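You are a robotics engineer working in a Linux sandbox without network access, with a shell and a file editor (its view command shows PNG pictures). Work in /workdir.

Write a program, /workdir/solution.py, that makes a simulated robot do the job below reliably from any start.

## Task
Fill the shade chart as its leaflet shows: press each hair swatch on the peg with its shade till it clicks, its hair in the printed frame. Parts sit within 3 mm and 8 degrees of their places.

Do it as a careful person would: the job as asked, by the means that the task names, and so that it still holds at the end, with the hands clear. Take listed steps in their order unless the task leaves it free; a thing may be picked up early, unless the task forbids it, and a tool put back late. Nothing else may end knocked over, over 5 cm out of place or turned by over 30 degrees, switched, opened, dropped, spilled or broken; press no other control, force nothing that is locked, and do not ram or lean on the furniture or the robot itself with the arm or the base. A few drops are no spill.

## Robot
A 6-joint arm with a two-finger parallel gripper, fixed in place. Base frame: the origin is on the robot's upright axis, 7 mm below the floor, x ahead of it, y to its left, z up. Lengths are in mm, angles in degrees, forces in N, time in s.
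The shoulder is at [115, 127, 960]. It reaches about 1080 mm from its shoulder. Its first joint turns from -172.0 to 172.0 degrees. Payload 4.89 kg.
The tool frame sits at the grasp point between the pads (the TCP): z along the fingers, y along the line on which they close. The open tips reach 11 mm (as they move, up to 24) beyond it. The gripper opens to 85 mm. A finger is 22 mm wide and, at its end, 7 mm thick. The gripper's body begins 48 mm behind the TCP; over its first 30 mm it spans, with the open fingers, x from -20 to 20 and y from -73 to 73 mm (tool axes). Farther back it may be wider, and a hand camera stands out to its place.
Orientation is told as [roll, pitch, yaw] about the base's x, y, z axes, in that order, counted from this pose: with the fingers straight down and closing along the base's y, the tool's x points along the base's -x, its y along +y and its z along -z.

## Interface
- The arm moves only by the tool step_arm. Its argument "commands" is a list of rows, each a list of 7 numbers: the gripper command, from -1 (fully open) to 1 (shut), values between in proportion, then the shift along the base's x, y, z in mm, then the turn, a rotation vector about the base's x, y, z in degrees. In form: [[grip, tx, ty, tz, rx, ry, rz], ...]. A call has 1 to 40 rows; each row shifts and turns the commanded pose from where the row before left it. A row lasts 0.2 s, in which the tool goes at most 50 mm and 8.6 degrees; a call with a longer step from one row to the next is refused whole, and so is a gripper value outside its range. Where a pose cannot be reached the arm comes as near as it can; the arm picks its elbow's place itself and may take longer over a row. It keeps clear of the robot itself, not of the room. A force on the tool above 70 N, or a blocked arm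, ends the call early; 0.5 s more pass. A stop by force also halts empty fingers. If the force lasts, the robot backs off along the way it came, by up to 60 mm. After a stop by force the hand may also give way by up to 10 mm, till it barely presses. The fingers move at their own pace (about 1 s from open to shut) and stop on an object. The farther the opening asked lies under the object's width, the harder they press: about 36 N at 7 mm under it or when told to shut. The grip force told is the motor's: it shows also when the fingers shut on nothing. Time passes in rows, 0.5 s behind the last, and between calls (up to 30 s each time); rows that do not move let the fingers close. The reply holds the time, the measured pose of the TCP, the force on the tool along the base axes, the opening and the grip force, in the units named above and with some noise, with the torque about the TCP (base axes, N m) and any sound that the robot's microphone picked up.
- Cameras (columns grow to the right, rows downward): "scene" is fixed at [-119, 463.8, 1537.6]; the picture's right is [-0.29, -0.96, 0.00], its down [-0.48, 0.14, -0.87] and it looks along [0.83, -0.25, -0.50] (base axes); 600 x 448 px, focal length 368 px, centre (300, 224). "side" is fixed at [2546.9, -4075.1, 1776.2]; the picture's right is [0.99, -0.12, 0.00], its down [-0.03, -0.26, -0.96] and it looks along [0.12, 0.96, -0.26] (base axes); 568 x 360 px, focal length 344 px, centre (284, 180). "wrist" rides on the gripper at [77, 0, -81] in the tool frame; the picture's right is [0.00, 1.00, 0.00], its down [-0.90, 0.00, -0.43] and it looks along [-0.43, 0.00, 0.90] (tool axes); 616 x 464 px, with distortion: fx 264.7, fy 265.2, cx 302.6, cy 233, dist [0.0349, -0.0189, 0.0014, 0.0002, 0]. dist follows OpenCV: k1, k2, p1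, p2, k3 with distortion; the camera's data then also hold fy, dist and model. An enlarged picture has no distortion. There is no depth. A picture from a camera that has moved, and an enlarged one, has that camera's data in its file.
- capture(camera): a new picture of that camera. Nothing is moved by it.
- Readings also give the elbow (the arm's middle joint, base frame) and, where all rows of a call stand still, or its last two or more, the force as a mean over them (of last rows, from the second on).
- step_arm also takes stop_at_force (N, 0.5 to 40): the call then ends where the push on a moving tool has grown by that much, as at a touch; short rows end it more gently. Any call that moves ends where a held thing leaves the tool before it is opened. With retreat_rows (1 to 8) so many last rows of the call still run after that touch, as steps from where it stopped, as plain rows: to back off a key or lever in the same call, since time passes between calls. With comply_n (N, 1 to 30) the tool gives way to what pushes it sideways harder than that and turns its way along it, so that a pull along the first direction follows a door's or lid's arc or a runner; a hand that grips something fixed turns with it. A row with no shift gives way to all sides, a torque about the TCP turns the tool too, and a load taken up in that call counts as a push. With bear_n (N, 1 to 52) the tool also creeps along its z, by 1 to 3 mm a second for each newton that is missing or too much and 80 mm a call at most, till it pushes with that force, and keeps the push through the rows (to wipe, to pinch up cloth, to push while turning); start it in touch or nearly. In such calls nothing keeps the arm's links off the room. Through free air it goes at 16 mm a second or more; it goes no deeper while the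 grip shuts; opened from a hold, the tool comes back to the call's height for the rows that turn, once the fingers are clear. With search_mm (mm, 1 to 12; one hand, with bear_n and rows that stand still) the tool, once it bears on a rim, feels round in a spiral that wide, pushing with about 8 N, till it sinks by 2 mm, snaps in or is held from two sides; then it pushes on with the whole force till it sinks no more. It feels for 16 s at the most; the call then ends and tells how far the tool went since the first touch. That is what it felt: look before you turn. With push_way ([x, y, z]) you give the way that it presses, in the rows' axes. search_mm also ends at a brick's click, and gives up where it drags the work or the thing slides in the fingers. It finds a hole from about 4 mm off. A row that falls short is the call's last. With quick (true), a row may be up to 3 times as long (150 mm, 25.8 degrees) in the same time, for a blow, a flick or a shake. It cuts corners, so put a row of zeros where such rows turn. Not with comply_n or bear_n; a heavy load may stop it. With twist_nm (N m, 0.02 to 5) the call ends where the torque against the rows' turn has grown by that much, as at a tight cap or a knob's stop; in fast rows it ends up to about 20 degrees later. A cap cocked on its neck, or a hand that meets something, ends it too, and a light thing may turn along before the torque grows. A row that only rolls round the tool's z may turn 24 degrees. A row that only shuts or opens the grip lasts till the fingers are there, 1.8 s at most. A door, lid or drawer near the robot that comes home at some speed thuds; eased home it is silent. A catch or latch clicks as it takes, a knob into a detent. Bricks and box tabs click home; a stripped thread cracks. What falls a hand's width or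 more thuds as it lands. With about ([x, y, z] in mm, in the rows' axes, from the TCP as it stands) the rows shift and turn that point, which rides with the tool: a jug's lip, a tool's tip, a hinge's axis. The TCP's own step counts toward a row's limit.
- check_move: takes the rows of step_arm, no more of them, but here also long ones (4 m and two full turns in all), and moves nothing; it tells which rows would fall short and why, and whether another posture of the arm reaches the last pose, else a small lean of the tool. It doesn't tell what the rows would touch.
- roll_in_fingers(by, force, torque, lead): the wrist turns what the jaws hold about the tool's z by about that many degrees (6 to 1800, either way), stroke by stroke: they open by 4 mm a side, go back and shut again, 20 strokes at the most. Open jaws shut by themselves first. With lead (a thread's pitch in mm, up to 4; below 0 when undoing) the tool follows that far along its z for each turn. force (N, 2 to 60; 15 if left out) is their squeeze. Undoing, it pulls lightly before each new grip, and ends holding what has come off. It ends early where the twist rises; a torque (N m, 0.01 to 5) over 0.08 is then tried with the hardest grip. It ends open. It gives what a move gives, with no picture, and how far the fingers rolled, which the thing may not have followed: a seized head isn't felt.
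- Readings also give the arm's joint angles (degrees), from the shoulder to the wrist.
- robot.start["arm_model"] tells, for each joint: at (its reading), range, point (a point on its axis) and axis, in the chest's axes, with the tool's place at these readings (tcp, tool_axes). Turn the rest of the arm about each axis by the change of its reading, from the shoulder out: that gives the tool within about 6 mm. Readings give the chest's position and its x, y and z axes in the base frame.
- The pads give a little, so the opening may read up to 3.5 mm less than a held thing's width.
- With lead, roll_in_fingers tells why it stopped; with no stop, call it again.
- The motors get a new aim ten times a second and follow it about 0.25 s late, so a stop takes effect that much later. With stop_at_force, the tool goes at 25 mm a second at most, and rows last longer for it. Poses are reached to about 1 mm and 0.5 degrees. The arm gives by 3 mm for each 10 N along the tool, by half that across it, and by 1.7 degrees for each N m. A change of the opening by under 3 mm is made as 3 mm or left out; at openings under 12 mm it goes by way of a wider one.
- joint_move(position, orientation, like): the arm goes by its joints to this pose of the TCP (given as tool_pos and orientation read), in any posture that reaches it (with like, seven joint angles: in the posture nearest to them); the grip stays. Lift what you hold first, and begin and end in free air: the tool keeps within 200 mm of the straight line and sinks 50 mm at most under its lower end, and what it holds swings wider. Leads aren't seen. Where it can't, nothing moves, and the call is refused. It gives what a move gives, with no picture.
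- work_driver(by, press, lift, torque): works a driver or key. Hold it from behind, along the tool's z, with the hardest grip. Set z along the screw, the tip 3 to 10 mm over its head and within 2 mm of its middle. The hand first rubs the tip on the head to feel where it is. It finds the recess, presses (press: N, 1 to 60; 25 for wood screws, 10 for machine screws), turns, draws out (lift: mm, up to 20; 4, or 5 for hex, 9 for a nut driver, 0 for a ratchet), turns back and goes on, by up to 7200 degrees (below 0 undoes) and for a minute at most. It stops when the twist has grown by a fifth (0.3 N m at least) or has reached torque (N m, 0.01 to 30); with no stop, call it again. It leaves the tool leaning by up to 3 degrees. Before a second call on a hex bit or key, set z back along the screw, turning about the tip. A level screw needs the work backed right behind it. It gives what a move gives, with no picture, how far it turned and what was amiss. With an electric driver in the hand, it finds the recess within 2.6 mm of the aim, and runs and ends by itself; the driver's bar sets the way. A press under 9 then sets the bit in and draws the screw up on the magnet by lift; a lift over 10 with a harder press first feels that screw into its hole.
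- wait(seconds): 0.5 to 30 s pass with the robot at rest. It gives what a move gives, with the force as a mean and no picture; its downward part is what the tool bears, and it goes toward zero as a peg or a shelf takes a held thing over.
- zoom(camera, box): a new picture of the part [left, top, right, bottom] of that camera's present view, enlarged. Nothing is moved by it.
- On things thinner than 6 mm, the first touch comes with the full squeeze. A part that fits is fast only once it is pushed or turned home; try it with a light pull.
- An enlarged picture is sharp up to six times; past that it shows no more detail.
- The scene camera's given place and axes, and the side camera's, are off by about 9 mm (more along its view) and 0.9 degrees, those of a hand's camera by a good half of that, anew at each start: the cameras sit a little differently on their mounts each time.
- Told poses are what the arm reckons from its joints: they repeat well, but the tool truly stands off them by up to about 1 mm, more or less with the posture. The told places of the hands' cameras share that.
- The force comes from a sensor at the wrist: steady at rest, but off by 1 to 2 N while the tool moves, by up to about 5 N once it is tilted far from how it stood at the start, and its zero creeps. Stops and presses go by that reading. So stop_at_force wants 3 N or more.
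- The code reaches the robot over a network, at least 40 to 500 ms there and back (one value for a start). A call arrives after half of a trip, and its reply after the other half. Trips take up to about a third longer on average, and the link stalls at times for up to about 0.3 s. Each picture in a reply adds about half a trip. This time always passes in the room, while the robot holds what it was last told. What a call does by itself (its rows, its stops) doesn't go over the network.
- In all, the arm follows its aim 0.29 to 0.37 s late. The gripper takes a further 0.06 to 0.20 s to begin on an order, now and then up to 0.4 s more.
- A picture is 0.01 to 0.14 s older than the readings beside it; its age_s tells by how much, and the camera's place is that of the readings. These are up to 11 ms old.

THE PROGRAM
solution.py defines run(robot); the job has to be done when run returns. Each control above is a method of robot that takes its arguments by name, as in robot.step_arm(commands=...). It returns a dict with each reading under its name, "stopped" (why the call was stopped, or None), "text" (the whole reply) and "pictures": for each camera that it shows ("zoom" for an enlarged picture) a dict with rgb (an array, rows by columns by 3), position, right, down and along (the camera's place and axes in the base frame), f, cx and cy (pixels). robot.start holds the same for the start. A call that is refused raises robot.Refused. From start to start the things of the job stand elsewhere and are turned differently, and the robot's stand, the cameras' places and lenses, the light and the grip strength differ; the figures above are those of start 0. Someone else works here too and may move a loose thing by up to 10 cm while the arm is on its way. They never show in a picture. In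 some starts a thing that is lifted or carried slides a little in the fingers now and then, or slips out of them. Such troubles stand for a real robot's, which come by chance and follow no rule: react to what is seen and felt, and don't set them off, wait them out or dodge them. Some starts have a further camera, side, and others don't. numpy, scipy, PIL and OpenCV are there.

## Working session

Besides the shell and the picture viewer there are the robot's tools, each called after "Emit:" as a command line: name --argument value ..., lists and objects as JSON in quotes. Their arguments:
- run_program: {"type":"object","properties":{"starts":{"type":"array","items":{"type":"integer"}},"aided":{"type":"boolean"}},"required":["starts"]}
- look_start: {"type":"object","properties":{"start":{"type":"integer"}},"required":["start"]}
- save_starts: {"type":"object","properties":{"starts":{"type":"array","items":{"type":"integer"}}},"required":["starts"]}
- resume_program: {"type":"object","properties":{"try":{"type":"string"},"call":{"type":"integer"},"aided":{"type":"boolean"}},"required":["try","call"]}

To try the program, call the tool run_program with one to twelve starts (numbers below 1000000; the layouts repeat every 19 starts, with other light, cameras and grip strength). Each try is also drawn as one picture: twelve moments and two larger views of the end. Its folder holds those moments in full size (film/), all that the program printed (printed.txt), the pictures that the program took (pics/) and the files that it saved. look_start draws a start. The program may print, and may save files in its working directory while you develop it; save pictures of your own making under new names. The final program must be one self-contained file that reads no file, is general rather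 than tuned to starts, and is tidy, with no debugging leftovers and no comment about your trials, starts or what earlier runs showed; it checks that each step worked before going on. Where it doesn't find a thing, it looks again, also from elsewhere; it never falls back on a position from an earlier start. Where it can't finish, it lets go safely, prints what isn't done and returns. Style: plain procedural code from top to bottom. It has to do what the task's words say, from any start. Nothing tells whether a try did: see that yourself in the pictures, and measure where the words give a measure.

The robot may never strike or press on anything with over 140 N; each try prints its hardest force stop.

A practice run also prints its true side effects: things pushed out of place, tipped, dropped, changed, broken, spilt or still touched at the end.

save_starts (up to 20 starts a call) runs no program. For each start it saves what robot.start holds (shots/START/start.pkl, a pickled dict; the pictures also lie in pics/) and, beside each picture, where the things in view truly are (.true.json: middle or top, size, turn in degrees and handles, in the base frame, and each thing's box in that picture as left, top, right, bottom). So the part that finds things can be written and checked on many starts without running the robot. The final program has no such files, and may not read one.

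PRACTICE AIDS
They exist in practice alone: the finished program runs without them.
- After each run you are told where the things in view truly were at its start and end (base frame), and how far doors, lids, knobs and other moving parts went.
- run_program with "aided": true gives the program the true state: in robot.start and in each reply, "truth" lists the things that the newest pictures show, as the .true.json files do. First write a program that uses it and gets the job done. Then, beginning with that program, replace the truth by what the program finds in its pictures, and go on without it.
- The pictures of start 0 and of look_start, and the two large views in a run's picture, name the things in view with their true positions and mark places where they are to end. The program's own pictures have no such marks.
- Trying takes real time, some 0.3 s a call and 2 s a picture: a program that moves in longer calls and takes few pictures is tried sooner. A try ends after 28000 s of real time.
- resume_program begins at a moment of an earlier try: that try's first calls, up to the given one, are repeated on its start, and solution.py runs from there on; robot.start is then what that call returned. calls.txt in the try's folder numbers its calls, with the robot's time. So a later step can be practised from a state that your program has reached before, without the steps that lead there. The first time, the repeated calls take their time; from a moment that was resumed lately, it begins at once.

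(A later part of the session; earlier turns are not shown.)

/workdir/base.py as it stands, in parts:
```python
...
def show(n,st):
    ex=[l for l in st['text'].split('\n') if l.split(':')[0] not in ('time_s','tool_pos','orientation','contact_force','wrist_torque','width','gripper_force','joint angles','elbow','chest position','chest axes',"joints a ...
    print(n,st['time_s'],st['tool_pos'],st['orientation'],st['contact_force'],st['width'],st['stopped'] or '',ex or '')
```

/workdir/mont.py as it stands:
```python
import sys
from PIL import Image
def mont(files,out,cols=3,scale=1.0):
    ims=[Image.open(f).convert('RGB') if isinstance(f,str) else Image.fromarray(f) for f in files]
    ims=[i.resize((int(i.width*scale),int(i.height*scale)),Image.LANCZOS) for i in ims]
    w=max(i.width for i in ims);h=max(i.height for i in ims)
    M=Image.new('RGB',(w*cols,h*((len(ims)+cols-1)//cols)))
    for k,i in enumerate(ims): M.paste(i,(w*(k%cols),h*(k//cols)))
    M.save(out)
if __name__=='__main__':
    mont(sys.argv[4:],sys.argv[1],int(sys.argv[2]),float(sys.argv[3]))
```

```bash
mkdir -p /workdir/src; cd /workdir; cat > src/a_head.py <<'E'
"""Fill the shade chart: press each hair swatch on the peg that has its shade.

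All seeing is done with the hand camera, which is first calibrated on the chart's printed frames.
A pose is a pair (position, rotation matrix) in the base frame. Lengths are in mm, angles in degrees.
"""
from types import SimpleNamespace

import cv2
import numpy as np
from scipy.optimize import least_squares, linear_sum_assignment
from scipy.spatial.transform import Rotation

UP = np.array([0.0, 0.0, 1.0])
FINGERS_DOWN = np.diag([-1.0, 1.0, -1.0])

# The chart, seen from the middle of its face: x along the rows, y toward the title.
# The places are listed in the order of the leaflet's steps.
BOARD_HALF = np.array([135.0, 114.0])
BOARD_THICKNESS = 12.0
PEG_HEIGHT = 10.0
PEGS = np.array([[x, y, 0.0] for y in (62.0, -34.0) for x in (-100.0, -50.0, 0.0, 50.0, 100.0)])
FRAME_FROM_PEG = np.array([0.0, -37.0, 0.0])
FRAME_HALF = np.array([12.8, 24.6])
CHIP_FROM_PEG = np.array([-15.5, 20.5, 0.0])
CHIP_HALF = np.array([6.5, 7.5])

# Each shade's code and the colour of its chip, as a share of the chart's white.
CHIP_COLOURS = {
    "1N": (0.22, 0.21, 0.21), "5N": (0.42, 0.30, 0.26), "6C": (0.90, 0.42, 0.18), "9G": (1.00, 0.76, 0.35),
    "10P": (1.05, 0.97, 0.84), "MINT": (0.30, 0.78, 0.52), "7R": (0.78, 0.19, 0.20), "5V": (0.45, 0.22, 0.55),
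    "BLUE": (0.22, 0.35, 0.82), "PINK": (1.03, 0.42, 0.68),
}
E
cat > src/b_geom.py <<'E'


# ---------------------------------------------------------------- geometry

def turn(vector):
    """The rotation matrix of a rotation vector."""
    return Rotation.from_rotvec(vector, degrees=True).as_matrix()


def turn_vector(rotation):
    return Rotation.from_matrix(rotation).as_rotvec(degrees=True)


def heading(angle):
    return np.array([np.cos(np.radians(angle)), np.sin(np.radians(angle)), 0.0])


def bearing(vector):
    return np.degrees(np.arctan2(vector[1], vector[0]))


def wrap(angle):
    return (angle + 180.0) % 360.0 - 180.0


def unit(vectors):
    return vectors / np.maximum(np.linalg.norm(vectors, axis=-1, keepdims=True), 1e-9)


def to_base(pose, points):
    return pose[0] + np.asarray(points, float) @ pose[1].T


def to_local(pose, points):
    return (np.asarray(points, float) - pose[0]) @ pose[1]


def shifted(pose, shift):
    return pose[0] + shift, pose[1]


def nudged(pose, step):
    """The pose shifted by step[:3] and turned by step[3:], both in its own axes."""
    return to_base(pose, step[:3]), pose[1] @ turn(step[3:])


def grid(xs, ys, z=0.0):
    x, y = np.meshgrid(xs, ys)
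    return np.stack([x, y, np.full(x.shape, z)], axis=-1)


# ---------------------------------------------------------------- pictures

def make_view(picture, mount):
    told = picture["position"], np.column_stack([picture[axis] for axis in ("right", "down", "along")])
    return SimpleNamespace(rgb=picture["rgb"].astype(np.float32), told=told, camera=nudged(told, mount),
                           f=picture["f"], centre=np.array([picture["cx"], picture["cy"]]) - 0.5)


def project(view, points):
    local = to_local(view.camera, points)
    return view.centre + view.f * local[..., :2] / np.maximum(local[..., 2:], 1.0)


def colours_at(view, points, blur=0.0):
    """The picture's colours at a 2-D array of points; NaN outside the picture."""
    rgb = cv2.GaussianBlur(view.rgb, (0, 0), blur) if blur > 0.3 else view.rgb
    pixels = np.clip(project(view, points), -9, 9999).astype(np.float32)
    return cv2.remap(rgb, pixels, None, cv2.INTER_LINEAR, borderValue=(np.nan,) * 3)


def pixels_per_mm(view, point):
    return view.f / np.linalg.norm(point - view.camera[0])


def ground_point(view, pixel, z):
    """Where the ray of a pixel meets the level z."""
    ray = view.camera[1] @ np.append((np.asarray(pixel) - view.centre) / view.f, 1.0)
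    return view.camera[0] + ray * (z - view.camera[0][2]) / min(ray[2], -0.3)
E
cat > src/c_board.py <<'E'


# ---------------------------------------------------------------- the chart

def paint(half, background, patches, cell):
    """A coarse drawing of a flat thing from (corners, colour) patches; its rows run along +y."""
    half = np.asarray(half)
    drawing = np.empty((int(2 * half[1]), int(2 * half[0]), 3), np.float32)
    drawing[:] = background
    for corners, colour in patches:
        cv2.fillConvexPoly(drawing, np.round(corners + half - 0.5).astype(np.int32), (np.ones(3) * colour).tolist())
    return cv2.GaussianBlur(cv2.resize(drawing, None, fx=1 / cell, fy=1 / cell, interpolation=cv2.INTER_AREA),
                            (0, 0), 0.7)


def rectangle(middle, half):
    return np.asarray(middle)[:2] + np.array([[-1, -1], [1, -1], [1, 1], [-1, 1]]) * half


def best_match(view, drawing, planes, points):
    """Slide a drawing over the given points of each plane. Returns the best correlation and its pose."""
    rows, columns = drawing.shape[:2]
    cell = points[0, 1, 0] - points[0, 0, 0]
    blur = 0.6 * cell * pixels_per_mm(view, planes[0][0])
    soft = SimpleNamespace(**{**vars(view), "rgb": cv2.GaussianBlur(view.rgb, (0, 0), blur)})
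    grey = np.median(view.rgb, axis=(0, 1)) + 1.0
    best = -1.0, None
    for plane in planes:
        flat = np.nan_to_num(colours_at(soft, to_base(plane, points)) / grey, nan=1.0)
        _, score, _, (column, row) = cv2.minMaxLoc(cv2.matchTemplate(flat, drawing, cv2.TM_CCOEFF_NORMED))
        if score > best[0]:
            middle = (points[row, column] + points[row + rows - 1, column + columns - 1]) / 2
            best = score, (to_base(plane, middle), plane[1])
    return best


def spot_board(view, near, radius):
    """The chart's rough pose on the level of a point and within a radius of it, with the match's score."""
    patches = [(rectangle((0, 0), BOARD_HALF), 0.25), (rectangle((0, -8), (132, 103)), 1.0)]
    for peg, colour in zip(PEGS, CHIP_COLOURS.values()):
        patches += [(rectangle(peg, (6, 3)), 0.2), (rectangle(peg + CHIP_FROM_PEG, CHIP_HALF), colour),
                    (rectangle(peg + CHIP_FROM_PEG + (22, 0, 0), (11, 5)), 0.7)]
    span = np.arange(-radius - 150.0, radius + 150.0, 5.0)
    planes = [(near, turn(UP * yaw)) for yaw in range(0, 360, 4)]
    return best_match(view, paint((150, 130), 0.65, patches, 5), planes, grid(span, span))


def frame_marks():
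    """Points on the straight parts of the printed frames, and the directions across the lines there."""
    marks = [([side * FRAME_HALF[0], y, 0], [1, 0, 0]) for side in (-1, 1) for y in (-14, -5, 5, 14)]
    marks += [([x, side * FRAME_HALF[1], 0], [0, 1, 0]) for side in (-1, 1) for x in (-3, 3)]
    points, across = np.array(marks, float).transpose(1, 0, 2)
    return (PEGS[:, None] + FRAME_FROM_PEG + points).reshape(-1, 3), np.tile(across, (len(PEGS), 1))


def find_frame_lines(view, board, within):
    """The frame marks whose thin dark line shows near where it is expected: marks, pixels, pixel normals."""
    points, across = frame_marks()
    along = np.cross(across, UP)
    line = max(1.0, 2.0 / pixels_per_mm(view, board[0]))
    step = line / 8
    offsets = np.arange(-within - line, within + line, step)
    scans = points[:, None] + across[:, None] * offsets[:, None]
    grey = np.mean([colours_at(view, to_base(board, scans + along[:, None] * t)).mean(axis=2)
                    for t in np.linspace(-2, 2, 7)], axis=0)
    grey = cv2.GaussianBlur(grey, (11, 1), 2.0)
    depth = np.nan_to_num(1.0 - grey[:, 8:-8] / (np.minimum(grey[:, :-16], grey[:, 16:]) + 1.0))
    rows = np.flatnonzero(depth.max(axis=1) > 0.06)
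    window = depth[rows].argmax(axis=1)[:, None] + np.arange(17)
    profile = grey[rows[:, None], window]
    weight = np.maximum(np.minimum(profile[:, :1], profile[:, -1:]) - profile, 0.0) ** 2 + 1e-6
    found = points[rows] + across[rows] * ((weight * offsets[window]).sum(axis=1) / weight.sum(axis=1))[:, None]
    pixels = project(view, to_base(board, found))
    tangent = unit(project(view, to_base(board, found + along[rows])) - pixels)
    return points[rows], pixels, tangent[:, ::-1] * (1, -1)


def fit_board(views, board, mount, calibrate=False):
    """Fit the level chart, and the camera's mount if asked, to the printed frames.

    Returns the chart's pose, the mount and the number of marks that agree in each view.
    """
    def apply(x):
        new_mount = mount + x[4:] if calibrate else mount
        for view in views:
            view.camera = nudged(view.told, new_mount)
        return nudged(board, [*x[:3], 0, 0, x[3]]), new_mount

    def misfits(x):
        pose = apply(x)[0]
        return [((project(view, to_base(pose, marks)) - pixels) * normals).sum(axis=1) / pixels_per_mm(view, board[0])
                for view, (marks, pixels, normals) in zip(views, lines)]

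    for within in (8.0, 5.0, 2.5, 1.0):
        lines = [find_frame_lines(view, board, within) for view in views]
        x = least_squares(lambda x: np.concatenate([*misfits(x), 0.01 * x]), np.zeros(10 if calibrate else 4),
                          loss="cauchy", f_scale=within / 6).x
        agreeing = [int((np.abs(misfit) < 0.5).sum()) for misfit in misfits(x)]
        board, mount = apply(x)
    return board, mount, agreeing
E
cat > t1.py <<'E'
import pickle,time
exec(''.join(open('src/'+f).read() for f in ['a_head.py','b_geom.py','c_board.py']))
np.set_printoptions(precision=2,suppress=True,linewidth=150)
CH=[]
def do(pics,c):
    V=[make_view(p,np.zeros(6)) for p in pics]
    for v,p in zip(V,pics):
        if 'dist' in p:
            K=np.array([[p['f'],0,p['cx']-.5],[0,p['fy'],p['cy']-.5],[0,0,1]]);K2=K.copy();K2[1,1]=p['f']
            v.rgb=cv2.undistort(v.rgb,K,p['dist'],None,K2)
    t=time.time(); sc,b=spot_board(V[0],np.array([c[0]+30,c[1]-50,752.]),300);t1=time.time()-t
    b,m,ag=fit_board(V[:1],b,np.zeros(6))
    b,m,ag=fit_board(V,b,m,True)
    print(round(sc,2),b[0]-c,round(bearing(b[1][:,0]),2),m,ag,round(t1,2),round(time.time()-t,2))
    return V,b
for s in (1,2,3,4,5,6,7,11,13):
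    L=pickle.load(open(f'runs/004_start{s}/log.pkl','rb'))
    c=np.array(L[0][1]['truth'][0]['centre'])+[0,0,1]
    V,b=do([list(r['pictures'].values())[0] for st,r in L],c)
    v=V[0]; g=grid(np.arange(-3,4),np.arange(-4,5)).reshape(-1,3)
    CH.append(np.median(colours_at(v,to_base(b,PEGS[:,None]+CHIP_FROM_PEG+g)),1)/np.median(colours_at(v,to_base(b,PEGS[:,None]+FRAME_FROM_PEG+g)),1))
print(np.c_[np.mean(CH,0),np.std(CH,0)])
L=pickle.load(open('runs/005_start0/log.pkl','rb'))
V,b=do([list(L[n][1]['pictures'].values())[0] for n in ('top','top2','leaf','hover','down')],np.array([725,353,759.]))
v=V[1]
mk,px,nr=find_frame_lines(v,b,1.)
d=to_local(b,np.array([ground_point(v,p,b[0][2]) for p in px]))-mk
rel=np.c_[(mk[:,0]+25)%50-25,(mk[:,1]-25+48)%96-48]
for nm,sel,ax in (('L',rel[:,0]<-12,0),('R',rel[:,0]>12,0),('B',rel[:,1]<-24,1),('T1',(rel[:,1]>24)&(mk[:,1]>0),1),('T2',(rel[:,1]>24)&(mk[:,1]<0),1)): print(nm,np.median(d[sel,ax]).round(3),d[sel,ax].std().round(3))
print(to_local(b,v.camera[0]))
ims=[]
for k in (6,7,8,2):
    a=colours_at(v,to_base(b,PEGS[k]+grid(np.arange(-10,10,.05),np.arange(10,-10,-.05),10)))
    a=np.clip(a*2.5,0,255).astype('u1'); cv2.rectangle(a,(80,140),(320,260),(255,0,0)); ims.append(a)
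from mont import mont; mont(ims,'pics/a.png',4)
E
python3 t1.py
```

```text
0.86 [-8.66  6.68 19.96] -2.99 [ 6.74 17.59  1.47  0.48  0.16  0.17] [103, 118, 120, 38, 40] 0.47 0.65
0.91 [-1.69 -0.98  2.45] 1.71 [-2.23  2.42 -0.53  0.04  0.08 -0.1 ] [96, 120, 120, 78, 60] 0.43 0.58
0.93 [-8.18 -1.16  1.76] 7.49 [ 8.99  0.45 -4.64  0.27 -0.2   0.07] [92, 120, 120, 82, 60] 0.45 0.62
0.89 [ -5.85  -7.15 -20.91] -5.32 [  7.19 -15.69   2.94  -0.1   -0.09   0.09] [100, 120, 120, 36, 28] 0.43 0.61
0.9 [ 7.44 -8.25  1.85] -42.01 [-11.19  -2.75   2.09   0.78   0.03  -0.07] [100, 113, 120, 79, 60] 0.44 0.61
0.92 [-3.89 -0.81  1.48] 7.59 [ 5.06  0.16 -4.48  0.32  0.65  0.59] [73, 118, 120, 85, 60] 0.44 0.63
0.91 [-11.93  11.77   1.97] -44.87 [17.65 -0.67 -1.8  -0.04 -0.04  0.18] [97, 118, 120, 86, 60] 0.43 0.6
0.94 [-14.42  -2.13   1.32] 96.3 [12.42  0.63 -8.22  0.13 -0.09  0.11] [91, 116, 105, 88, 84] 0.45 0.62
0.91 [29.44 -0.3   1.38] 91.88 [-24.86   2.01   9.44   0.06   0.58  -0.27] [75, 120, 107, 73, 64] 0.43 0.6
[[0.23 0.21 0.22 0.01 0.01 0.01]
 [0.41 0.3  0.26 0.01 0.01 0.01]
 [0.86 0.44 0.24 0.02 0.01 0.02]
 [0.97 0.76 0.42 0.02 0.01 0.02]
 [1.14 1.07 0.98 0.01 0.01 0.01]
 [0.3  0.76 0.54 0.02 0.01 0.01]
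 [0.76 0.23 0.23 0.01 0.02 0.02]
 [0.47 0.28 0.57 0.   0.01 0.01]
 [0.26 0.39 0.82 0.01 0.01 0.01]
 [1.07 0.45 0.73 0.01 0.01 0.01]]
0.65 [-151.41 -191.07   -7.  ] -44.0 [0. 0. 0. 0. 0. 0.] [0, 0, 0, 0, 0] 0.43 0.52Traceback (most recent call last):
  File "/workdir/t1.py", line 27, in <module>
    d=to_local(b,np.array([ground_point(v,p,b[0][2]) for p in px]))-mk
      ~~~~~~~~^^^^^^^^^^^^^^^^^^^^^^^^^^^^^^^^^^^^^^^^^^^^^^^^^^^^^
  File "<string>", line 67, in to_local
ValueError: operands could not be broadcast together with shapes (0,) (3,) 
```

View /workdir/pics/a.png

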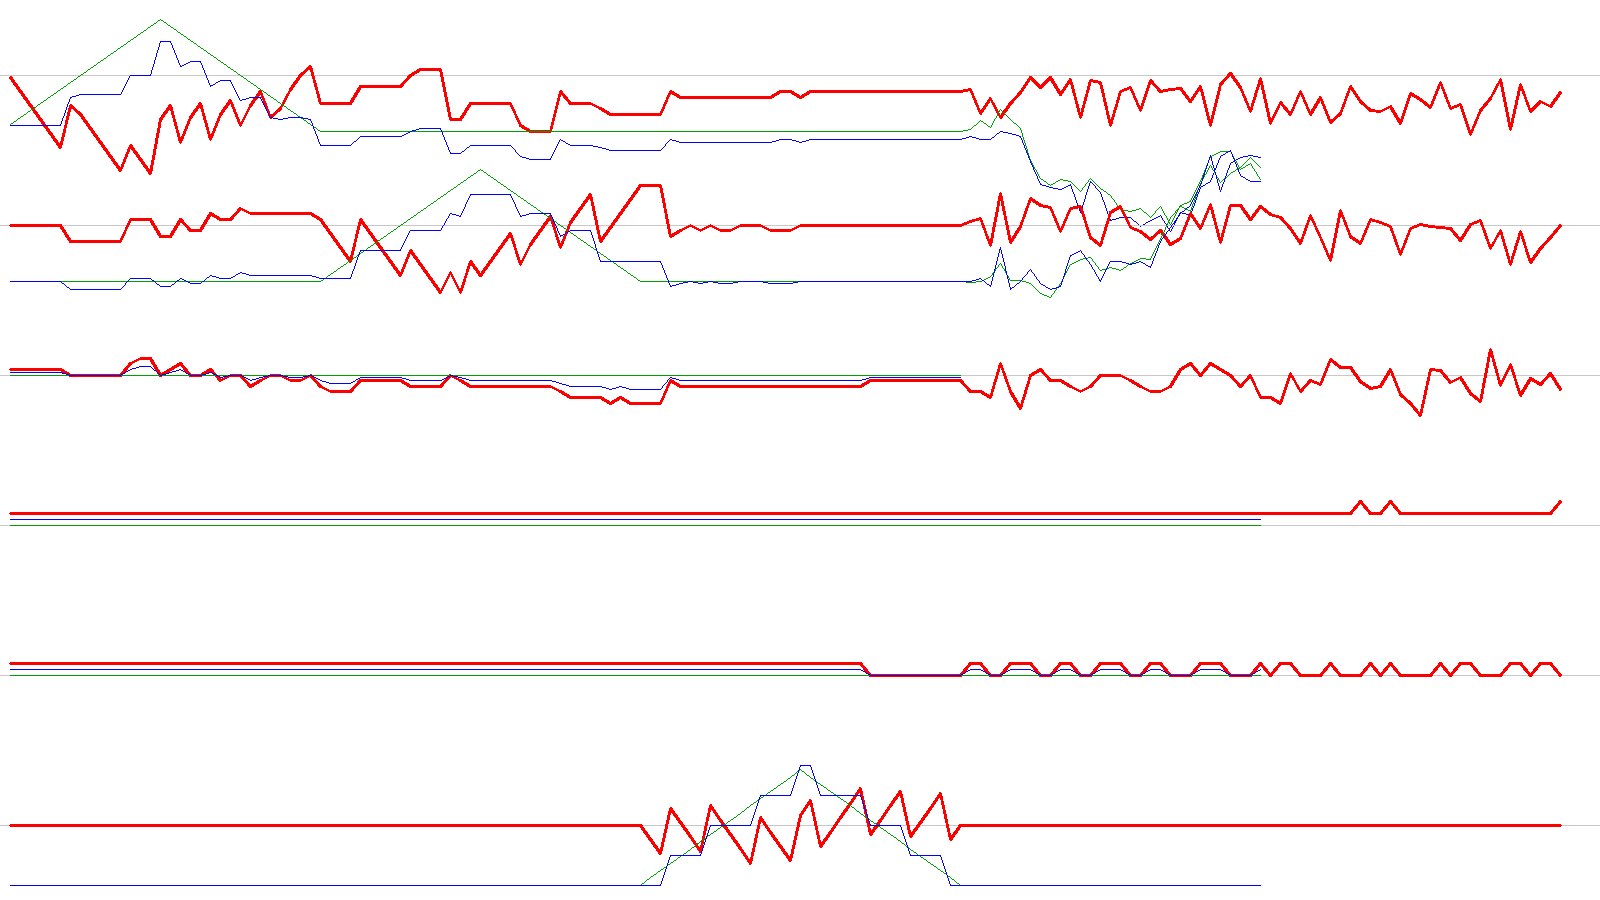

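```bash
cd /workdir; rm pics/*.png; python3 - <<'E'
s=open('src/c_board.py').read()
i=s.index('def fit_board')
s=s[:i]+'''def line_misfits(view, board, lines):
    marks, pixels, normals = lines
    return ((project(view, to_base(board, marks)) - pixels) * normals).sum(axis=1) / pixels_per_mm(view, board[0])


def fit_board(view, board):
    """Refine the chart's pose as one view sees it. Returns the pose and the frame lines that agree with it."""
    for within in (6.0, 3.0, 1.0):
        lines = find_frame_lines(view, board, within)
        stiffness = np.array([0.02, 0.02, 0.02, within, within, 0.1])
        step = least_squares(lambda x: np.append(line_misfits(view, nudged(board, x), lines), stiffness * x),
                             np.zeros(6), loss="cauchy", f_scale=within / 6).x
        board = nudged(board, step)
    agree = np.abs(line_misfits(view, board, lines)) < 0.4
    return board, [part[agree] for part in lines]


def solve_mount(sightings, board):
    """The camera's offset from its told pose and the level chart's pose, from (view, frame lines) pairs."""
    def misfits(x):
        for view, _ in sightings:
            view.camera = nudged(view.told, x[:6])
        pose = x[6:9], turn(UP * x[9])
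        return np.concatenate([line_misfits(view, pose, lines) for view, lines in sightings] + [0.02 * x[:6]])

    x = least_squares(misfits, np.r_[np.zeros(6), board[0], bearing(board[1][:, 0])]).x
    return x[:6], (x[6:9], turn(UP * x[9])), np.std(misfits(x))
'''
s=s.replace('''def spot_board(view, near, radius):''','''def spot_board(view, near, radius, yaws):''').replace('for yaw in range(0, 360, 4)]','for yaw in yaws]')
open('src/c_board.py','w').write(s)
s=open('src/a_head.py').read()
i=s.index('CHIP_COLOURS = {')
s=s[:i]+'''CHIP_COLOURS = {
    "1N": (0.23, 0.21, 0.22), "5N": (0.41, 0.30, 0.26), "6C": (0.86, 0.44, 0.24), "9G": (0.97, 0.76, 0.42),
    "10P": (1.14, 1.07, 0.98), "MINT": (0.30, 0.76, 0.54), "7R": (0.76, 0.23, 0.23), "5V": (0.47, 0.28, 0.57),
    "BLUE": (0.26, 0.39, 0.82), "PINK": (1.07, 0.45, 0.73),
}

# The arm: the first joint's axis at shoulder height, the wrist's offsets and how far it may stretch.
ARM_ROOT = np.array([60.0, 0.0, 960.0])
TOOL_LENGTH = 242.0
WRIST_LINK = 100.0
WRIST_SIDE = 134.0
MAX_STRETCH = 810.0
MAX_ROLL = 170.0
FULL_OPENING = 85.0
'''
open('src/a_head.py','w').write(s)
E
cat > src/f_move.py <<'E'


# ---------------------------------------------------------------- moving

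def arm_posture(pose):
    """How far the arm stretches for a tool pose, and the angles of its first and last joints."""
    position, axes = pose
    wrist = position - TOOL_LENGTH * axes[:, 2] - ARM_ROOT
    first = bearing(wrist) - np.degrees(np.arcsin(min(1.0, WRIST_SIDE / np.hypot(*wrist[:2]))))
    side = heading(first + 90)
    link = unit(np.cross(axes[:, 2], side))
    stretch = np.linalg.norm(wrist - WRIST_LINK * link - WRIST_SIDE * side)
    return stretch, first, np.degrees(np.arctan2(axes[:, 1] @ link, -axes[:, 0] @ link))


def outward(point):
    return unit((point - ARM_ROOT) * (1, 1, 0))


def within_reach(pose):
    """The pose, drawn toward the robot as far as it has to be."""
    for _ in range(300):
        if arm_posture(pose)[0] <= MAX_STRETCH + 3:
            break
        pose = shifted(pose, -outward(pose[0]))
    return pose


def tool_axes(yaw, lean=(0, 0, 0)):
    return turn(lean) @ turn(UP * yaw) @ FINGERS_DOWN


def yaw_and_lean(axes):
    pivot = np.cross(-UP, axes[:, 2])
    lean = unit(pivot) * np.degrees(np.arctan2(np.linalg.norm(pivot), -axes[2, 2]))
    return bearing(-turn(-lean) @ axes[:, 0]), lean


def tool_pose(job):
    axes = Rotation.from_euler("xyz", job.reading["orientation"], degrees=True).as_matrix() @ FINGERS_DOWN
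    return np.array(job.reading["tool_pos"]), axes


def path_between(start, goal, stride):
    """The poses from start to goal, one to a row, turning the way round that the last joint allows."""
    (yaw_a, lean_a), (yaw_b, lean_b) = yaw_and_lean(start[1]), yaw_and_lean(goal[1])
    (_, first_a, last_a), (_, first_b, last_b) = arm_posture(start), arm_posture(goal)
    swing = (first_b - last_b) - (first_a - last_a)
    swing += wrap(yaw_b - yaw_a - swing)
    rows = 1 + int(max(np.linalg.norm(goal[0] - start[0]) / stride,
                       np.hypot(swing, np.linalg.norm(lean_b - lean_a)) / 7.0))
    between = [within_reach((start[0] + t * (goal[0] - start[0]),
                             tool_axes(yaw_a + t * swing, lean_a + t * (lean_b - lean_a))))
               for t in np.arange(1, rows) / rows]
    return [start, *between, goal]


def send(job, steps, **options):
    """Run rows of shifts and turns at the present opening. Returns whether all of them ran."""
    grip = 1.0 - 2.0 * job.opening / FULL_OPENING
    rows = [[float(value) for value in (grip, *step)] for step in steps]
    for first in range(0, len(rows), 40):
        job.reading = job.robot.step_arm(commands=rows[first:first + 40], **options)
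        if job.reading["stopped"]:
            return False
    return True


def follow(job, path, **options):
    return send(job, [[*(b[0] - a[0]), *turn_vector(b[1] @ a[1].T)] for a, b in zip(path, path[1:])], **options)


def move(job, goal, stride=40.0, **options):
    return follow(job, path_between(tool_pose(job), goal, stride), **options)


def set_opening(job, opening):
    job.opening = opening
    send(job, [np.zeros(6)])


# ---------------------------------------------------------------- looking

def vantage(point, distance, swing=0.0, tip=0.0):
    """A tool pose from which the camera sees a point well clear of the fingers.

    The tool is swung from facing outward and tipped forward, and leans outward as far as its reach needs.
    """
    for lean in range(0, 60, 2):
        axes = tool_axes(bearing(outward(point)) + swing, lean * np.cross(outward(point), UP)) @ turn([0, -tip, 0])
        pose = point - axes @ (CAMERA_PLACE + distance * CLEAR_SIGHT), axes
        if arm_posture(pose)[0] < MAX_STRETCH - 15:
            break
    return pose


def look(job, points=None):
    """A picture from the hand camera, enlarged to just hold the points if any are given."""
    lens = job.robot.start["pictures"]["wrist"]
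    size = np.array(lens["rgb"].shape[1::-1])
    low, high = np.zeros(2), size
    if points is not None:
        tool = tool_pose(job)
        wide = SimpleNamespace(camera=nudged((to_base(tool, job.camera[0]), tool[1] @ job.camera[1]), job.mount),
                               f=lens["f"], centre=np.array([lens["cx"], lens["cy"]]))
        pixels = np.clip(project(wide, points), 0, size)
        half = size / 2 * np.clip((np.ptp(pixels, axis=0) / size).max(), 0.2, 1.0)
        middle = np.clip((pixels.min(axis=0) + pixels.max(axis=0)) / 2, half, size - half)
        low, high = middle - half, middle + half
    reply = job.robot.zoom(camera="wrist", box=[round(value) for value in (*low, *high)])
    return make_view(reply["pictures"]["zoom"], job.mount)


def corners(pose, half, middle=(0, 0, 0)):
    return to_base(pose, middle + np.array([[x, y, z] for x in (-1, 1) for y in (-1, 1) for z in (-1, 1)]) * half)
E
cat >> src/a_head.py <<'E'

# The hand camera in the tool's axes, and a line of sight midway between the picture's top and the fingers.
CAMERA_PLACE = np.array([77.0, 0.0, -81.0])
CLEAR_SIGHT = np.array([-0.2, 0.0, 0.98])
E
cat src/a_head.py src/b_geom.py src/c_board.py src/f_move.py > solution.py; cat >> solution.py <<'E'
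import pickle
def run(robot):
    np.set_printoptions(precision=2,suppress=True,linewidth=150)
    job=SimpleNamespace(robot=robot,reading=robot.start,mount=np.zeros(6),opening=FULL_OPENING)
    told=make_view(robot.start['pictures']['wrist'],job.mount).told; tool=tool_pose(job)
    job.camera=to_local(tool,told[0]),tool[1].T@told[1]
    T=robot.start['truth']; b=T[0]; c=np.array(b['centre'])+[0,0,1]; board=c,turn(UP*b['yaw']); tz=c[2]-12
    log={}
    job.opening=36
    move(job,vantage(c,500)); log['high']=look(job)
    r=robot.capture(camera='wrist'); log['T']=T=r['truth']
    S=[]
    for k,(d,sw,tip) in enumerate([(400,0,25),(260,-80,-15),(240,-60,20),(260,0,0),(240,60,20),(260,80,-15)]):
        move(job,vantage(c,d,sw,tip)); v=look(job,None if k==0 else corners(board,(135,114,0))); log[f'cal{k}']=v
        sc,p=spot_board(v,c,30,[b['yaw']]); p,l=fit_board(v,p); S.append((v,l)); print(round(sc,2),len(l[0]),end='; ')
    job.mount,board,e=solve_mount(S,board); print(job.mount,board[0]-c,bearing(board[1][:,0])-b['yaw'],e)
    log['mount']=job.mount; log['board']=board
    for k,s in enumerate([t for t in T if t['name']=='hair swatch']):
        P=np.array(s['centre'])+heading(s['yaw']+90)*24.5,turn(UP*s['yaw'])
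        move(job,vantage(c,300))
        move(job,vantage(np.array(s['centre']),240)); log[f'look{k}']=look(job,corners(P,(50,60,10),(0,-25,0)))
        H=P[0]+UP*60,tool_axes(s['yaw']+90); a=arm_posture(H)
        if a[0]<720 and abs(a[2])<170:
            move(job,H); log[f'hover{k}']=look(job,corners(P,(25,45,10),(0,-25,0)))
            if 'side' not in log and k>0 and a[0]<600:
                log['side']=k
                for j,dy in enumerate((90,-90,140,40)):
                    sw=np.clip(wrap(s['yaw']+90+dy-bearing(outward(P[0]))),-150,150)
                    move(job,vantage(np.array(s['centre']),200,sw,35)); log[f'side{j}']=look(job,corners(P,(18,40,10),(0,-25,0)))
    for v in log.values():
        if hasattr(v,'rgb'): v.rgb=v.rgb.astype('u1')
    pickle.dump(log,open('log.pkl','wb'))
E
```

```text
(no output)
```

Emit:
run_program --starts '[0,6,9,12,17]' --aided true

```text
start 0: the program ran to its end; ended at 117 s after 65 calls; force stops 0; side effects: none; picture: runs/010_start0/film.png
truly, at the start (base frame, mm): shade chart board middle [725.0, 353.0, 758.0], turned -40.0 degrees; hair swatch middle [795.0, 98.0, 756.0], turned 171.0 degrees; hair swatch middle [528.0, 402.0, 756.0], turned -20.0 degrees; hair swatch middle [845.0, 183.0, 756.0], turned -68.0 degrees; hair swatch middle [438.0, 359.0, 756.0], turned -20.0 degrees; hair swatch middle [917.0, 102.0, 756.0], turned 109.0 degrees; hair swatch middle [668.0, 159.0, 756.0], turned -107.0 degrees; hair swatch middle [606.0, 508.0, 756.0], turned -11.0 degrees; hair swatch middle [671.0, 648.0, 756.0], turned -9.0 degrees; hair swatch middle [953.0, 252.0, 756.0], turned 91.0 degrees; hair swatch middle [573.0, 597.0, 756.0], turned 89.0 degrees
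truly, at the end (base frame, mm): shade chart board middle [725.0, 353.0, 758.0], turned -40.0 degrees; hair swatch middle [528.0, 402.0, 756.0], turned -20.0 degrees; hair swatch middle [438.0, 359.0, 756.0], turned -20.0 degrees; hair swatch middle [606.0, 508.0, 756.0], turned -11.0 degrees; hair swatch middle [671.0, 648.0, 756.0], turned -9.0 degrees; hair swatch middle [573.0, 597.0, 756.0], turned 89.0 degrees; shade chart leaflet middle [901.0, 509.0, 880.0], turned -38.0 degrees; carton leaflet middle [838.0, 906.0, 880.0], turned 140.0 degrees
0.92 108; 0.8 97; 0.87 99; 0.88 102; 0.87 101; 0.88 102; [-2.61  0.02 -7.3   0.14 -0.15 -0.34] [ 0.07 -0.18  2.66] -0.10566339738328168 0.1886663634219387

start 6: the program ran to its end; ended at 116 s after 63 calls; force stops 0; side effects: none; picture: runs/010_start6/film.png
truly, at the start (base frame, mm): shade chart board middle [287.0, 769.0, 745.0], turned 8.0 degrees; hair swatch middle [492.0, 744.0, 743.0], turned -179.0 degrees; hair swatch middle [15.0, 986.0, 743.0], turned -171.0 degrees; hair swatch middle [564.0, 850.0, 743.0], turned 173.0 degrees; hair swatch middle [72.0, 853.0, 743.0], turned 121.0 degrees; hair swatch middle [247.0, 573.0, 743.0], turned -12.0 degrees; hair swatch middle [405.0, 561.0, 743.0], turned -111.0 degrees; hair swatch middle [18.0, 604.0, 743.0], turned 164.0 degrees; hair swatch middle [103.0, 764.0, 743.0], turned -2.0 degrees; hair swatch middle [510.0, 620.0, 743.0], turned 167.0 degrees; hair swatch middle [42.0, 709.0, 743.0], turned 14.0 degrees
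truly, at the end (base frame, mm): shade chart board middle [287.0, 769.0, 745.0], turned 8.0 degrees; hair swatch middle [492.0, 744.0, 743.0], turned -179.0 degrees; hair swatch middle [15.0, 986.0, 743.0], turned -171.0 degrees; hair swatch middle [72.0, 853.0, 743.0], turned 121.0 degrees; hair swatch middle [247.0, 573.0, 743.0], turned -12.0 degrees; hair swatch middle [405.0, 561.0, 743.0], turned -111.0 degrees; hair swatch middle [18.0, 604.0, 743.0], turned 164.0 degrees; hair swatch middle [103.0, 764.0, 743.0], turned -2.0 degrees; hair swatch middle [510.0, 620.0, 743.0], turned 167.0 degrees; hair swatch middle [42.0, 709.0, 743.0], turned 14.0 degrees; shade chart leaflet middle [313.0, 1019.0, 867.0], turned -2.0 degrees
0.91 101; 0.79 102; 0.89 102; 0.88 104; 0.86 101; 0.88 102; [-0.03  0.46 -5.03  0.38  0.69  0.67] [ 0.82 -0.57  2.1 ] -0.4548116506512683 0.19508947090992126

start 9: the program ran to its end; ended at 143 s after 67 calls; force stops 0; side effects: none; picture: runs/010_start9/film.png
truly, at the start (base frame, mm): shade chart board middle [298.0, 736.0, 752.0], turned 1.0 degrees; hair swatch middle [512.0, 665.0, 750.0], turned 103.0 degrees; hair swatch middle [43.0, 806.0, 750.0], turned 175.0 degrees; hair swatch middle [560.0, 901.0, 750.0], turned -15.0 degrees; hair swatch middle [209.0, 526.0, 750.0], turned -165.0 degrees; hair swatch middle [538.0, 777.0, 750.0], turned 166.0 degrees; hair swatch middle [298.0, 550.0, 750.0], turned 82.0 degrees; hair swatch middle [96.0, 612.0, 750.0], turned -104.0 degrees; hair swatch middle [502.0, 561.0, 750.0], turned -71.0 degrees; hair swatch middle [135.0, 525.0, 750.0], turned 121.0 degrees
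truly, at the end (base frame, mm): shade chart board middle [298.0, 736.0, 752.0], turned 1.0 degrees; hair swatch middle [209.0, 526.0, 750.0], turned -165.0 degrees; hair swatch middle [298.0, 550.0, 750.0], turned 82.0 degrees; hair swatch middle [96.0, 612.0, 750.0], turned -104.0 degrees; hair swatch middle [502.0, 561.0, 750.0], turned -71.0 degrees; hair swatch middle [135.0, 525.0, 750.0], turned 121.0 degrees
0.89 109; 0.84 103; 0.85 99; 0.88 104; 0.85 98; 0.89 102; [ 0.02 -3.57 -2.95  0.12 -0.46 -0.16] [0.22 0.04 2.6 ] 0.07213553040066256 0.20461898724746258

start 12: the program ran to its end; ended at 115 s after 61 calls; force stops 0; side effects: none; picture: runs/010_start12/film.png
truly, at the start (base frame, mm): shade chart board middle [390.0, 766.0, 751.0], turned -8.0 degrees; hair swatch middle [153.0, 971.0, 749.0], turned 69.0 degrees; hair swatch middle [485.0, 575.0, 749.0], turned -99.0 degrees; hair swatch middle [262.0, 586.0, 749.0], turned 58.0 degrees; hair swatch middle [349.0, 586.0, 749.0], turned -94.0 degrees; hair swatch middle [165.0, 797.0, 749.0], turned 177.0 degrees; hair swatch middle [182.0, 686.0, 749.0], turned 155.0 degrees; hair swatch middle [583.0, 679.0, 749.0], turned -172.0 degrees; hair swatch middle [184.0, 888.0, 749.0], turned -10.0 degrees
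truly, at the end (base frame, mm): shade chart board middle [390.0, 766.0, 751.0], turned -8.0 degrees; hair swatch middle [153.0, 971.0, 749.0], turned 69.0 degrees; hair swatch middle [165.0, 797.0, 749.0], turned 177.0 degrees; hair swatch middle [184.0, 888.0, 749.0], turned -10.0 degrees; shade chart leaflet middle [439.0, 998.0, 873.0], turned -6.0 degrees; carton leaflet middle [195.0, 1268.0, 873.0], turned 174.0 degrees
0.9 99; 0.84 98; 0.86 98; 0.89 107; 0.85 99; 0.88 104; [ 3.23 -4.93 -6.61  0.35  0.34  0.2 ] [-0.02 -0.05  2.45] -0.18192259921767828 0.1745055190714626

start 17: the program ran to its end; ended at 115 s after 65 calls; force stops 0; side effects: none; picture: runs/010_start17/film.png
truly, at the start (base frame, mm): shade chart board middle [707.0, 438.0, 751.0], turned -40.0 degrees; hair swatch middle [914.0, 387.0, 748.0], turned 124.0 degrees; hair swatch middle [463.0, 399.0, 748.0], turned 10.0 degrees; hair swatch middle [864.0, 133.0, 748.0], turned 112.0 degrees; hair swatch middle [599.0, 606.0, 748.0], turned 125.0 degrees; hair swatch middle [602.0, 307.0, 748.0], turned 146.0 degrees; hair swatch middle [1007.0, 344.0, 748.0], turned 85.0 degrees; hair swatch middle [527.0, 323.0, 748.0], turned 17.0 degrees; hair swatch middle [380.0, 453.0, 748.0], turned -91.0 degrees; hair swatch middle [859.0, 268.0, 748.0], turned 170.0 degrees; hair swatch middle [520.0, 628.0, 748.0], turned -45.0 degrees
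truly, at the end (base frame, mm): shade chart board middle [707.0, 438.0, 751.0], turned -40.0 degrees; hair swatch middle [464.0, 478.0, 748.0], turned 6.0 degrees; hair swatch middle [599.0, 606.0, 748.0], turned 125.0 degrees; hair swatch middle [527.0, 323.0, 748.0], turned 17.0 degrees; hair swatch middle [520.0, 628.0, 748.0], turned -45.0 degrees; shade chart leaflet middle [855.0, 630.0, 873.0], turned -38.0 degrees; carton leaflet middle [795.0, 978.0, 873.0], turned 141.0 degrees
0.89 108; 0.78 100; 0.83 96; 0.84 103; 0.82 95; 0.86 103; [-1.29  2.51  6.05  0.37 -0.35  0.2 ] [-0.56  1.61  2.28] 0.2315999342419488 0.1842073939477583
```

```bash
cd /workdir; cat > dev.py <<'E'
import pickle,time,glob
from mont import mont
exec(''.join(open(f).read() for f in sorted(glob.glob('/workdir/src/[a-y]_*.py'))))
np.set_printoptions(precision=2,suppress=True,linewidth=170)
def load(f):
    L=pickle.load(open(f,'rb'))
    for v in L.values():
        if hasattr(v,'rgb'): v.rgb=v.rgb.astype('f4'); v.camera=nudged(v.told,L['mount'])
    return L
E
cat > t2.py <<'E'
from dev import *
ims=[]
for s in (0,6,9):
    L=load(f'runs/010_start{s}/log.pkl'); out=[]
    for k in range(1,6):
        v=L[f'cal{k}']; b=L['board']
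        l=find_frame_lines(v,b,1.5); mk=l[0]
        rel=np.c_[(mk[:,0]+25)%50-25,(mk[:,1]-25+48)%96-48]
        def f(x):
            m=mk.copy(); m[:,0]+=np.sign(rel[:,0])*(abs(rel[:,0])>12)*x[6]; m[:,1]+=np.sign(rel[:,1])*(abs(rel[:,1])>24)*x[7]+np.sign(mk[:,1]+20)*x[8]
            return line_misfits(v,nudged(b,x[:6]),(m,l[1],l[2]))
        x=least_squares(f,np.zeros(9),loss='cauchy',f_scale=.1).x
        if s==0: print(x,np.median(abs(f(x))).round(3),len(mk))
        out.append(x[6:])
    print(np.mean(out,0))
E
python3 t2.py
```

```text
[-0.11  0.13  0.12  0.04  0.17  0.01 -0.22 -0.01 -0.  ] 0.007 114
[-0.18 -0.06  0.06  0.03  0.13 -0.01 -0.22 -0.01  0.  ] 0.009 115
[ 0.09  0.03  0.47 -0.09  0.   -0.01 -0.22 -0.    0.01] 0.004 118
[ 0.17 -0.2   0.4   0.   -0.11 -0.01 -0.22 -0.01  0.  ] 0.007 112
[-0.07 -0.08  0.12  0.05 -0.16  0.01 -0.22 -0.01  0.  ] 0.006 116
[-0.22 -0.01  0.  ]
[-0.22 -0.    0.  ]
[-0.22 -0.    0.  ]
```

```bash
cd /workdir; sed -i 's/FRAME_HALF = .*/FRAME_HALF = np.array([12.6, 24.6])/; s/BOARD_THICKNESS = 12.0/BOARD_THICKNESS = 14.0/; s/PEG_HEIGHT = 10.0/PEG_HEIGHT = 8.0/' src/a_head.py; cat > t2.py <<'E'
from dev import *
for s in (0,6,9,12,17):
    L=load(f'runs/010_start{s}/log.pkl')
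    S=[(L[f'cal{k}'],fit_board(L[f'cal{k}'],L['board'])[1]) for k in range(6)]
    m,b,e=solve_mount(S,L['board']); print(m,b[0]-L['T'][0]['centre']-[0,0,3],e)
    if s==0: M,B,L0=m,b,L
L=pickle.load(open('runs/005_start0/log.pkl','rb'))
g=lambda n: make_view(L[n][1]['pictures']['zoom'],M)
v=g('top2'); b,l=fit_board(v,B)
b=nudged(b,least_squares(lambda x:line_misfits(v,nudged(b,x),l),np.zeros(6)).x); print(to_local(b,v.camera[0]))
ims=[]
for k in (6,7,8,2):
    a=colours_at(v,to_base(b,PEGS[k]+grid(np.arange(-10,10,.05),np.arange(7,-7,-.05),8)))
    a=np.clip(a*2.5,0,255).astype('u1'); cv2.rectangle(a,(80,80),(320,200),(255,0,0)); ims.append(a)
mont(ims,'pics/a.png',4)
mont([np.clip(L0[f'side{j}'].rgb*1.6,0,255).astype('u1') for j in range(4)],'pics/b.png',4,.65)
mont(['pics/a.png','pics/b.png'],'pics/a.png',1)
E
python3 t2.py
```

```text
[-2.48  0.06 -7.02  0.15 -0.19 -0.29] [ 0.09 -0.11  0.68] 0.10850753043094555
[ 0.05  0.36 -5.    0.35  0.67  0.7 ] [ 0.85 -0.53  0.26] 0.12064900182734441
[ 0.05 -3.49 -2.7   0.13 -0.47 -0.13] [0.2  0.11 0.62] 0.1380778999300247
[ 3.3  -4.8  -6.34  0.37  0.32  0.24] [-0.02  0.02  0.47] 0.08613895445260993
[-1.12  2.46  6.14  0.36 -0.39  0.22] [-0.55  1.63  0.33] 0.15100370103408592
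[  1.04   0.73 231.37]
```

View /workdir/pics/a.png

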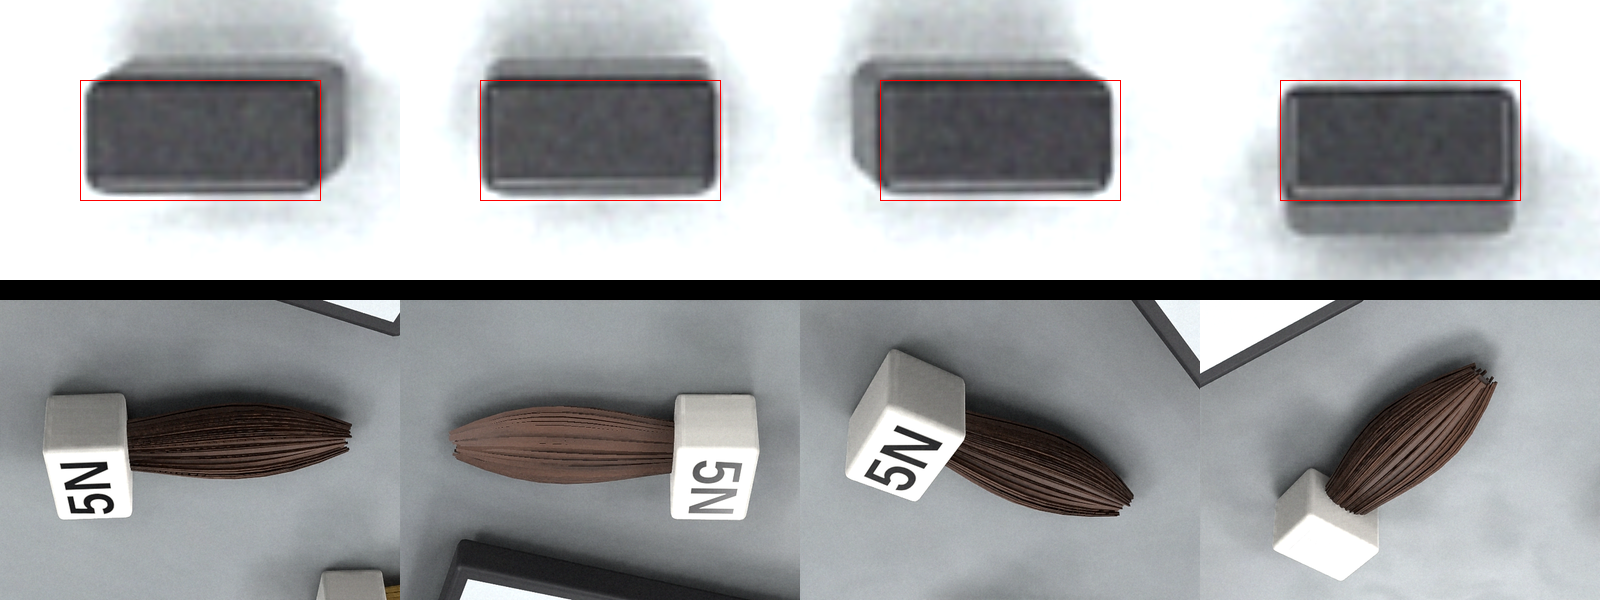

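```bash
cd /workdir; cat src/a_head.py src/b_geom.py src/c_board.py src/f_move.py > solution.py; sed -n '/^def show/,$p' base.py >> solution.py; cat >> solution.py <<'E'
import pickle
def run(robot):
    np.set_printoptions(precision=2,suppress=True,linewidth=150)
    job=SimpleNamespace(robot=robot,reading=robot.start,mount=np.zeros(6),opening=FULL_OPENING)
    told=make_view(robot.start['pictures']['wrist'],job.mount).told; tool=tool_pose(job)
    job.camera=to_local(tool,told[0]),tool[1].T@told[1]
    T=robot.start['truth']; b=T[0]; c=np.array(b['centre'])+[0,0,3]; board=c,turn(UP*b['yaw']); tz=c[2]-14
    log={}
    import sys; sys.stdout=open('out.txt','w')
    job.opening=36
    S=[]
    for k,(d,sw,tip) in enumerate([(260,-80,-15),(240,-60,20),(240,60,20),(260,80,-15)]):
        move(job,vantage(c,d,sw,tip)); v=look(job,corners(board,(135,114,0)))
        sc,p=spot_board(v,c,30,[b['yaw']]); p,l=fit_board(v,p); S.append((v,l))
    job.mount,board,e=solve_mount(S,board)
    log['mount']=job.mount; log['board']=board
    move(job,vantage(c,500)); T=robot.capture(camera='wrist')['truth']
    def near(p):
        return min([t for t in job.reading['truth'] if t['name']=='hair swatch'],key=lambda t:np.linalg.norm(t['centre']-p))
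    def pose(s): return np.array(s['centre'])+heading(s['yaw']+90)*24.5,turn(UP*s['yaw'])
    def held(n):
        t=tool_pose(job); log[n]=look(job,corners(t,(42,20,8),(22,0,17))); log[n].tool=t; send(job,[np.zeros(6)]); s=near(t[0])
        print('   ',n,to_local(t,s['centre']),s['tilt'],job.reading['width'])
    for k,s in enumerate([t for t in T if t['name']=='hair swatch']):
        P=pose(s); H=P[0]+UP*70,tool_axes(s['yaw']+90); a=arm_posture(H)
        Q=to_base(board,PEGS[k])+UP*26,tool_axes(bearing(board[1][:,1]))
        if not(a[0]<760 and abs(a[2])<170 and arm_posture(Q)[0]<805): continue
        move(job,H); log[f'hover{k}']=look(job,corners(P,(25,45,10),(0,-25,0))); send(job,[np.zeros(6)])
        s2=near(np.array(s['centre'])); P=pose(s2); print('SW',k,s['centre'],s2['centre'])
        G=np.r_[P[0][:2],tz+26],tool_axes(s2['yaw']+90)
        move(job,shifted(G,UP*60)); move(job,G,15); set_opening(job,0); held(f'grasp{k}')
        move(job,shifted(G,UP*45),15); show('  lift',job.reading)
        move(job,shifted(Q,UP*31)); show('  carry',job.reading)
        move(job,shifted(Q,UP*9.5),8); held(f'above{k}')
        if job.reading['width']>10:
            send(job,[np.zeros(6)]*10,bear_n=35,search_mm=3); show('  search',job.reading); print('   ',to_local(Q,job.reading['tool_pos'])); held(f'pressed{k}')
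        set_opening(job,36); move(job,shifted(tool_pose(job),UP*50),15); show('  up',job.reading)
        log[f'after{k}']=look(job,corners((Q[0]-UP*17,board[1]),(25,45,10),(0,-25,0))); send(job,[np.zeros(6)])
        s=near(to_base(board,PEGS[k]+[0,-25,9])); print('   END',to_local(board,s['centre'])-PEGS[k],s['tilt'],s['yaw']-b['yaw'],flush=True)
    for v in log.values():
        if hasattr(v,'rgb'): v.rgb=v.rgb.astype('u1')
    pickle.dump(log,open('log.pkl','wb'))
E
```

```text
(no output)
```

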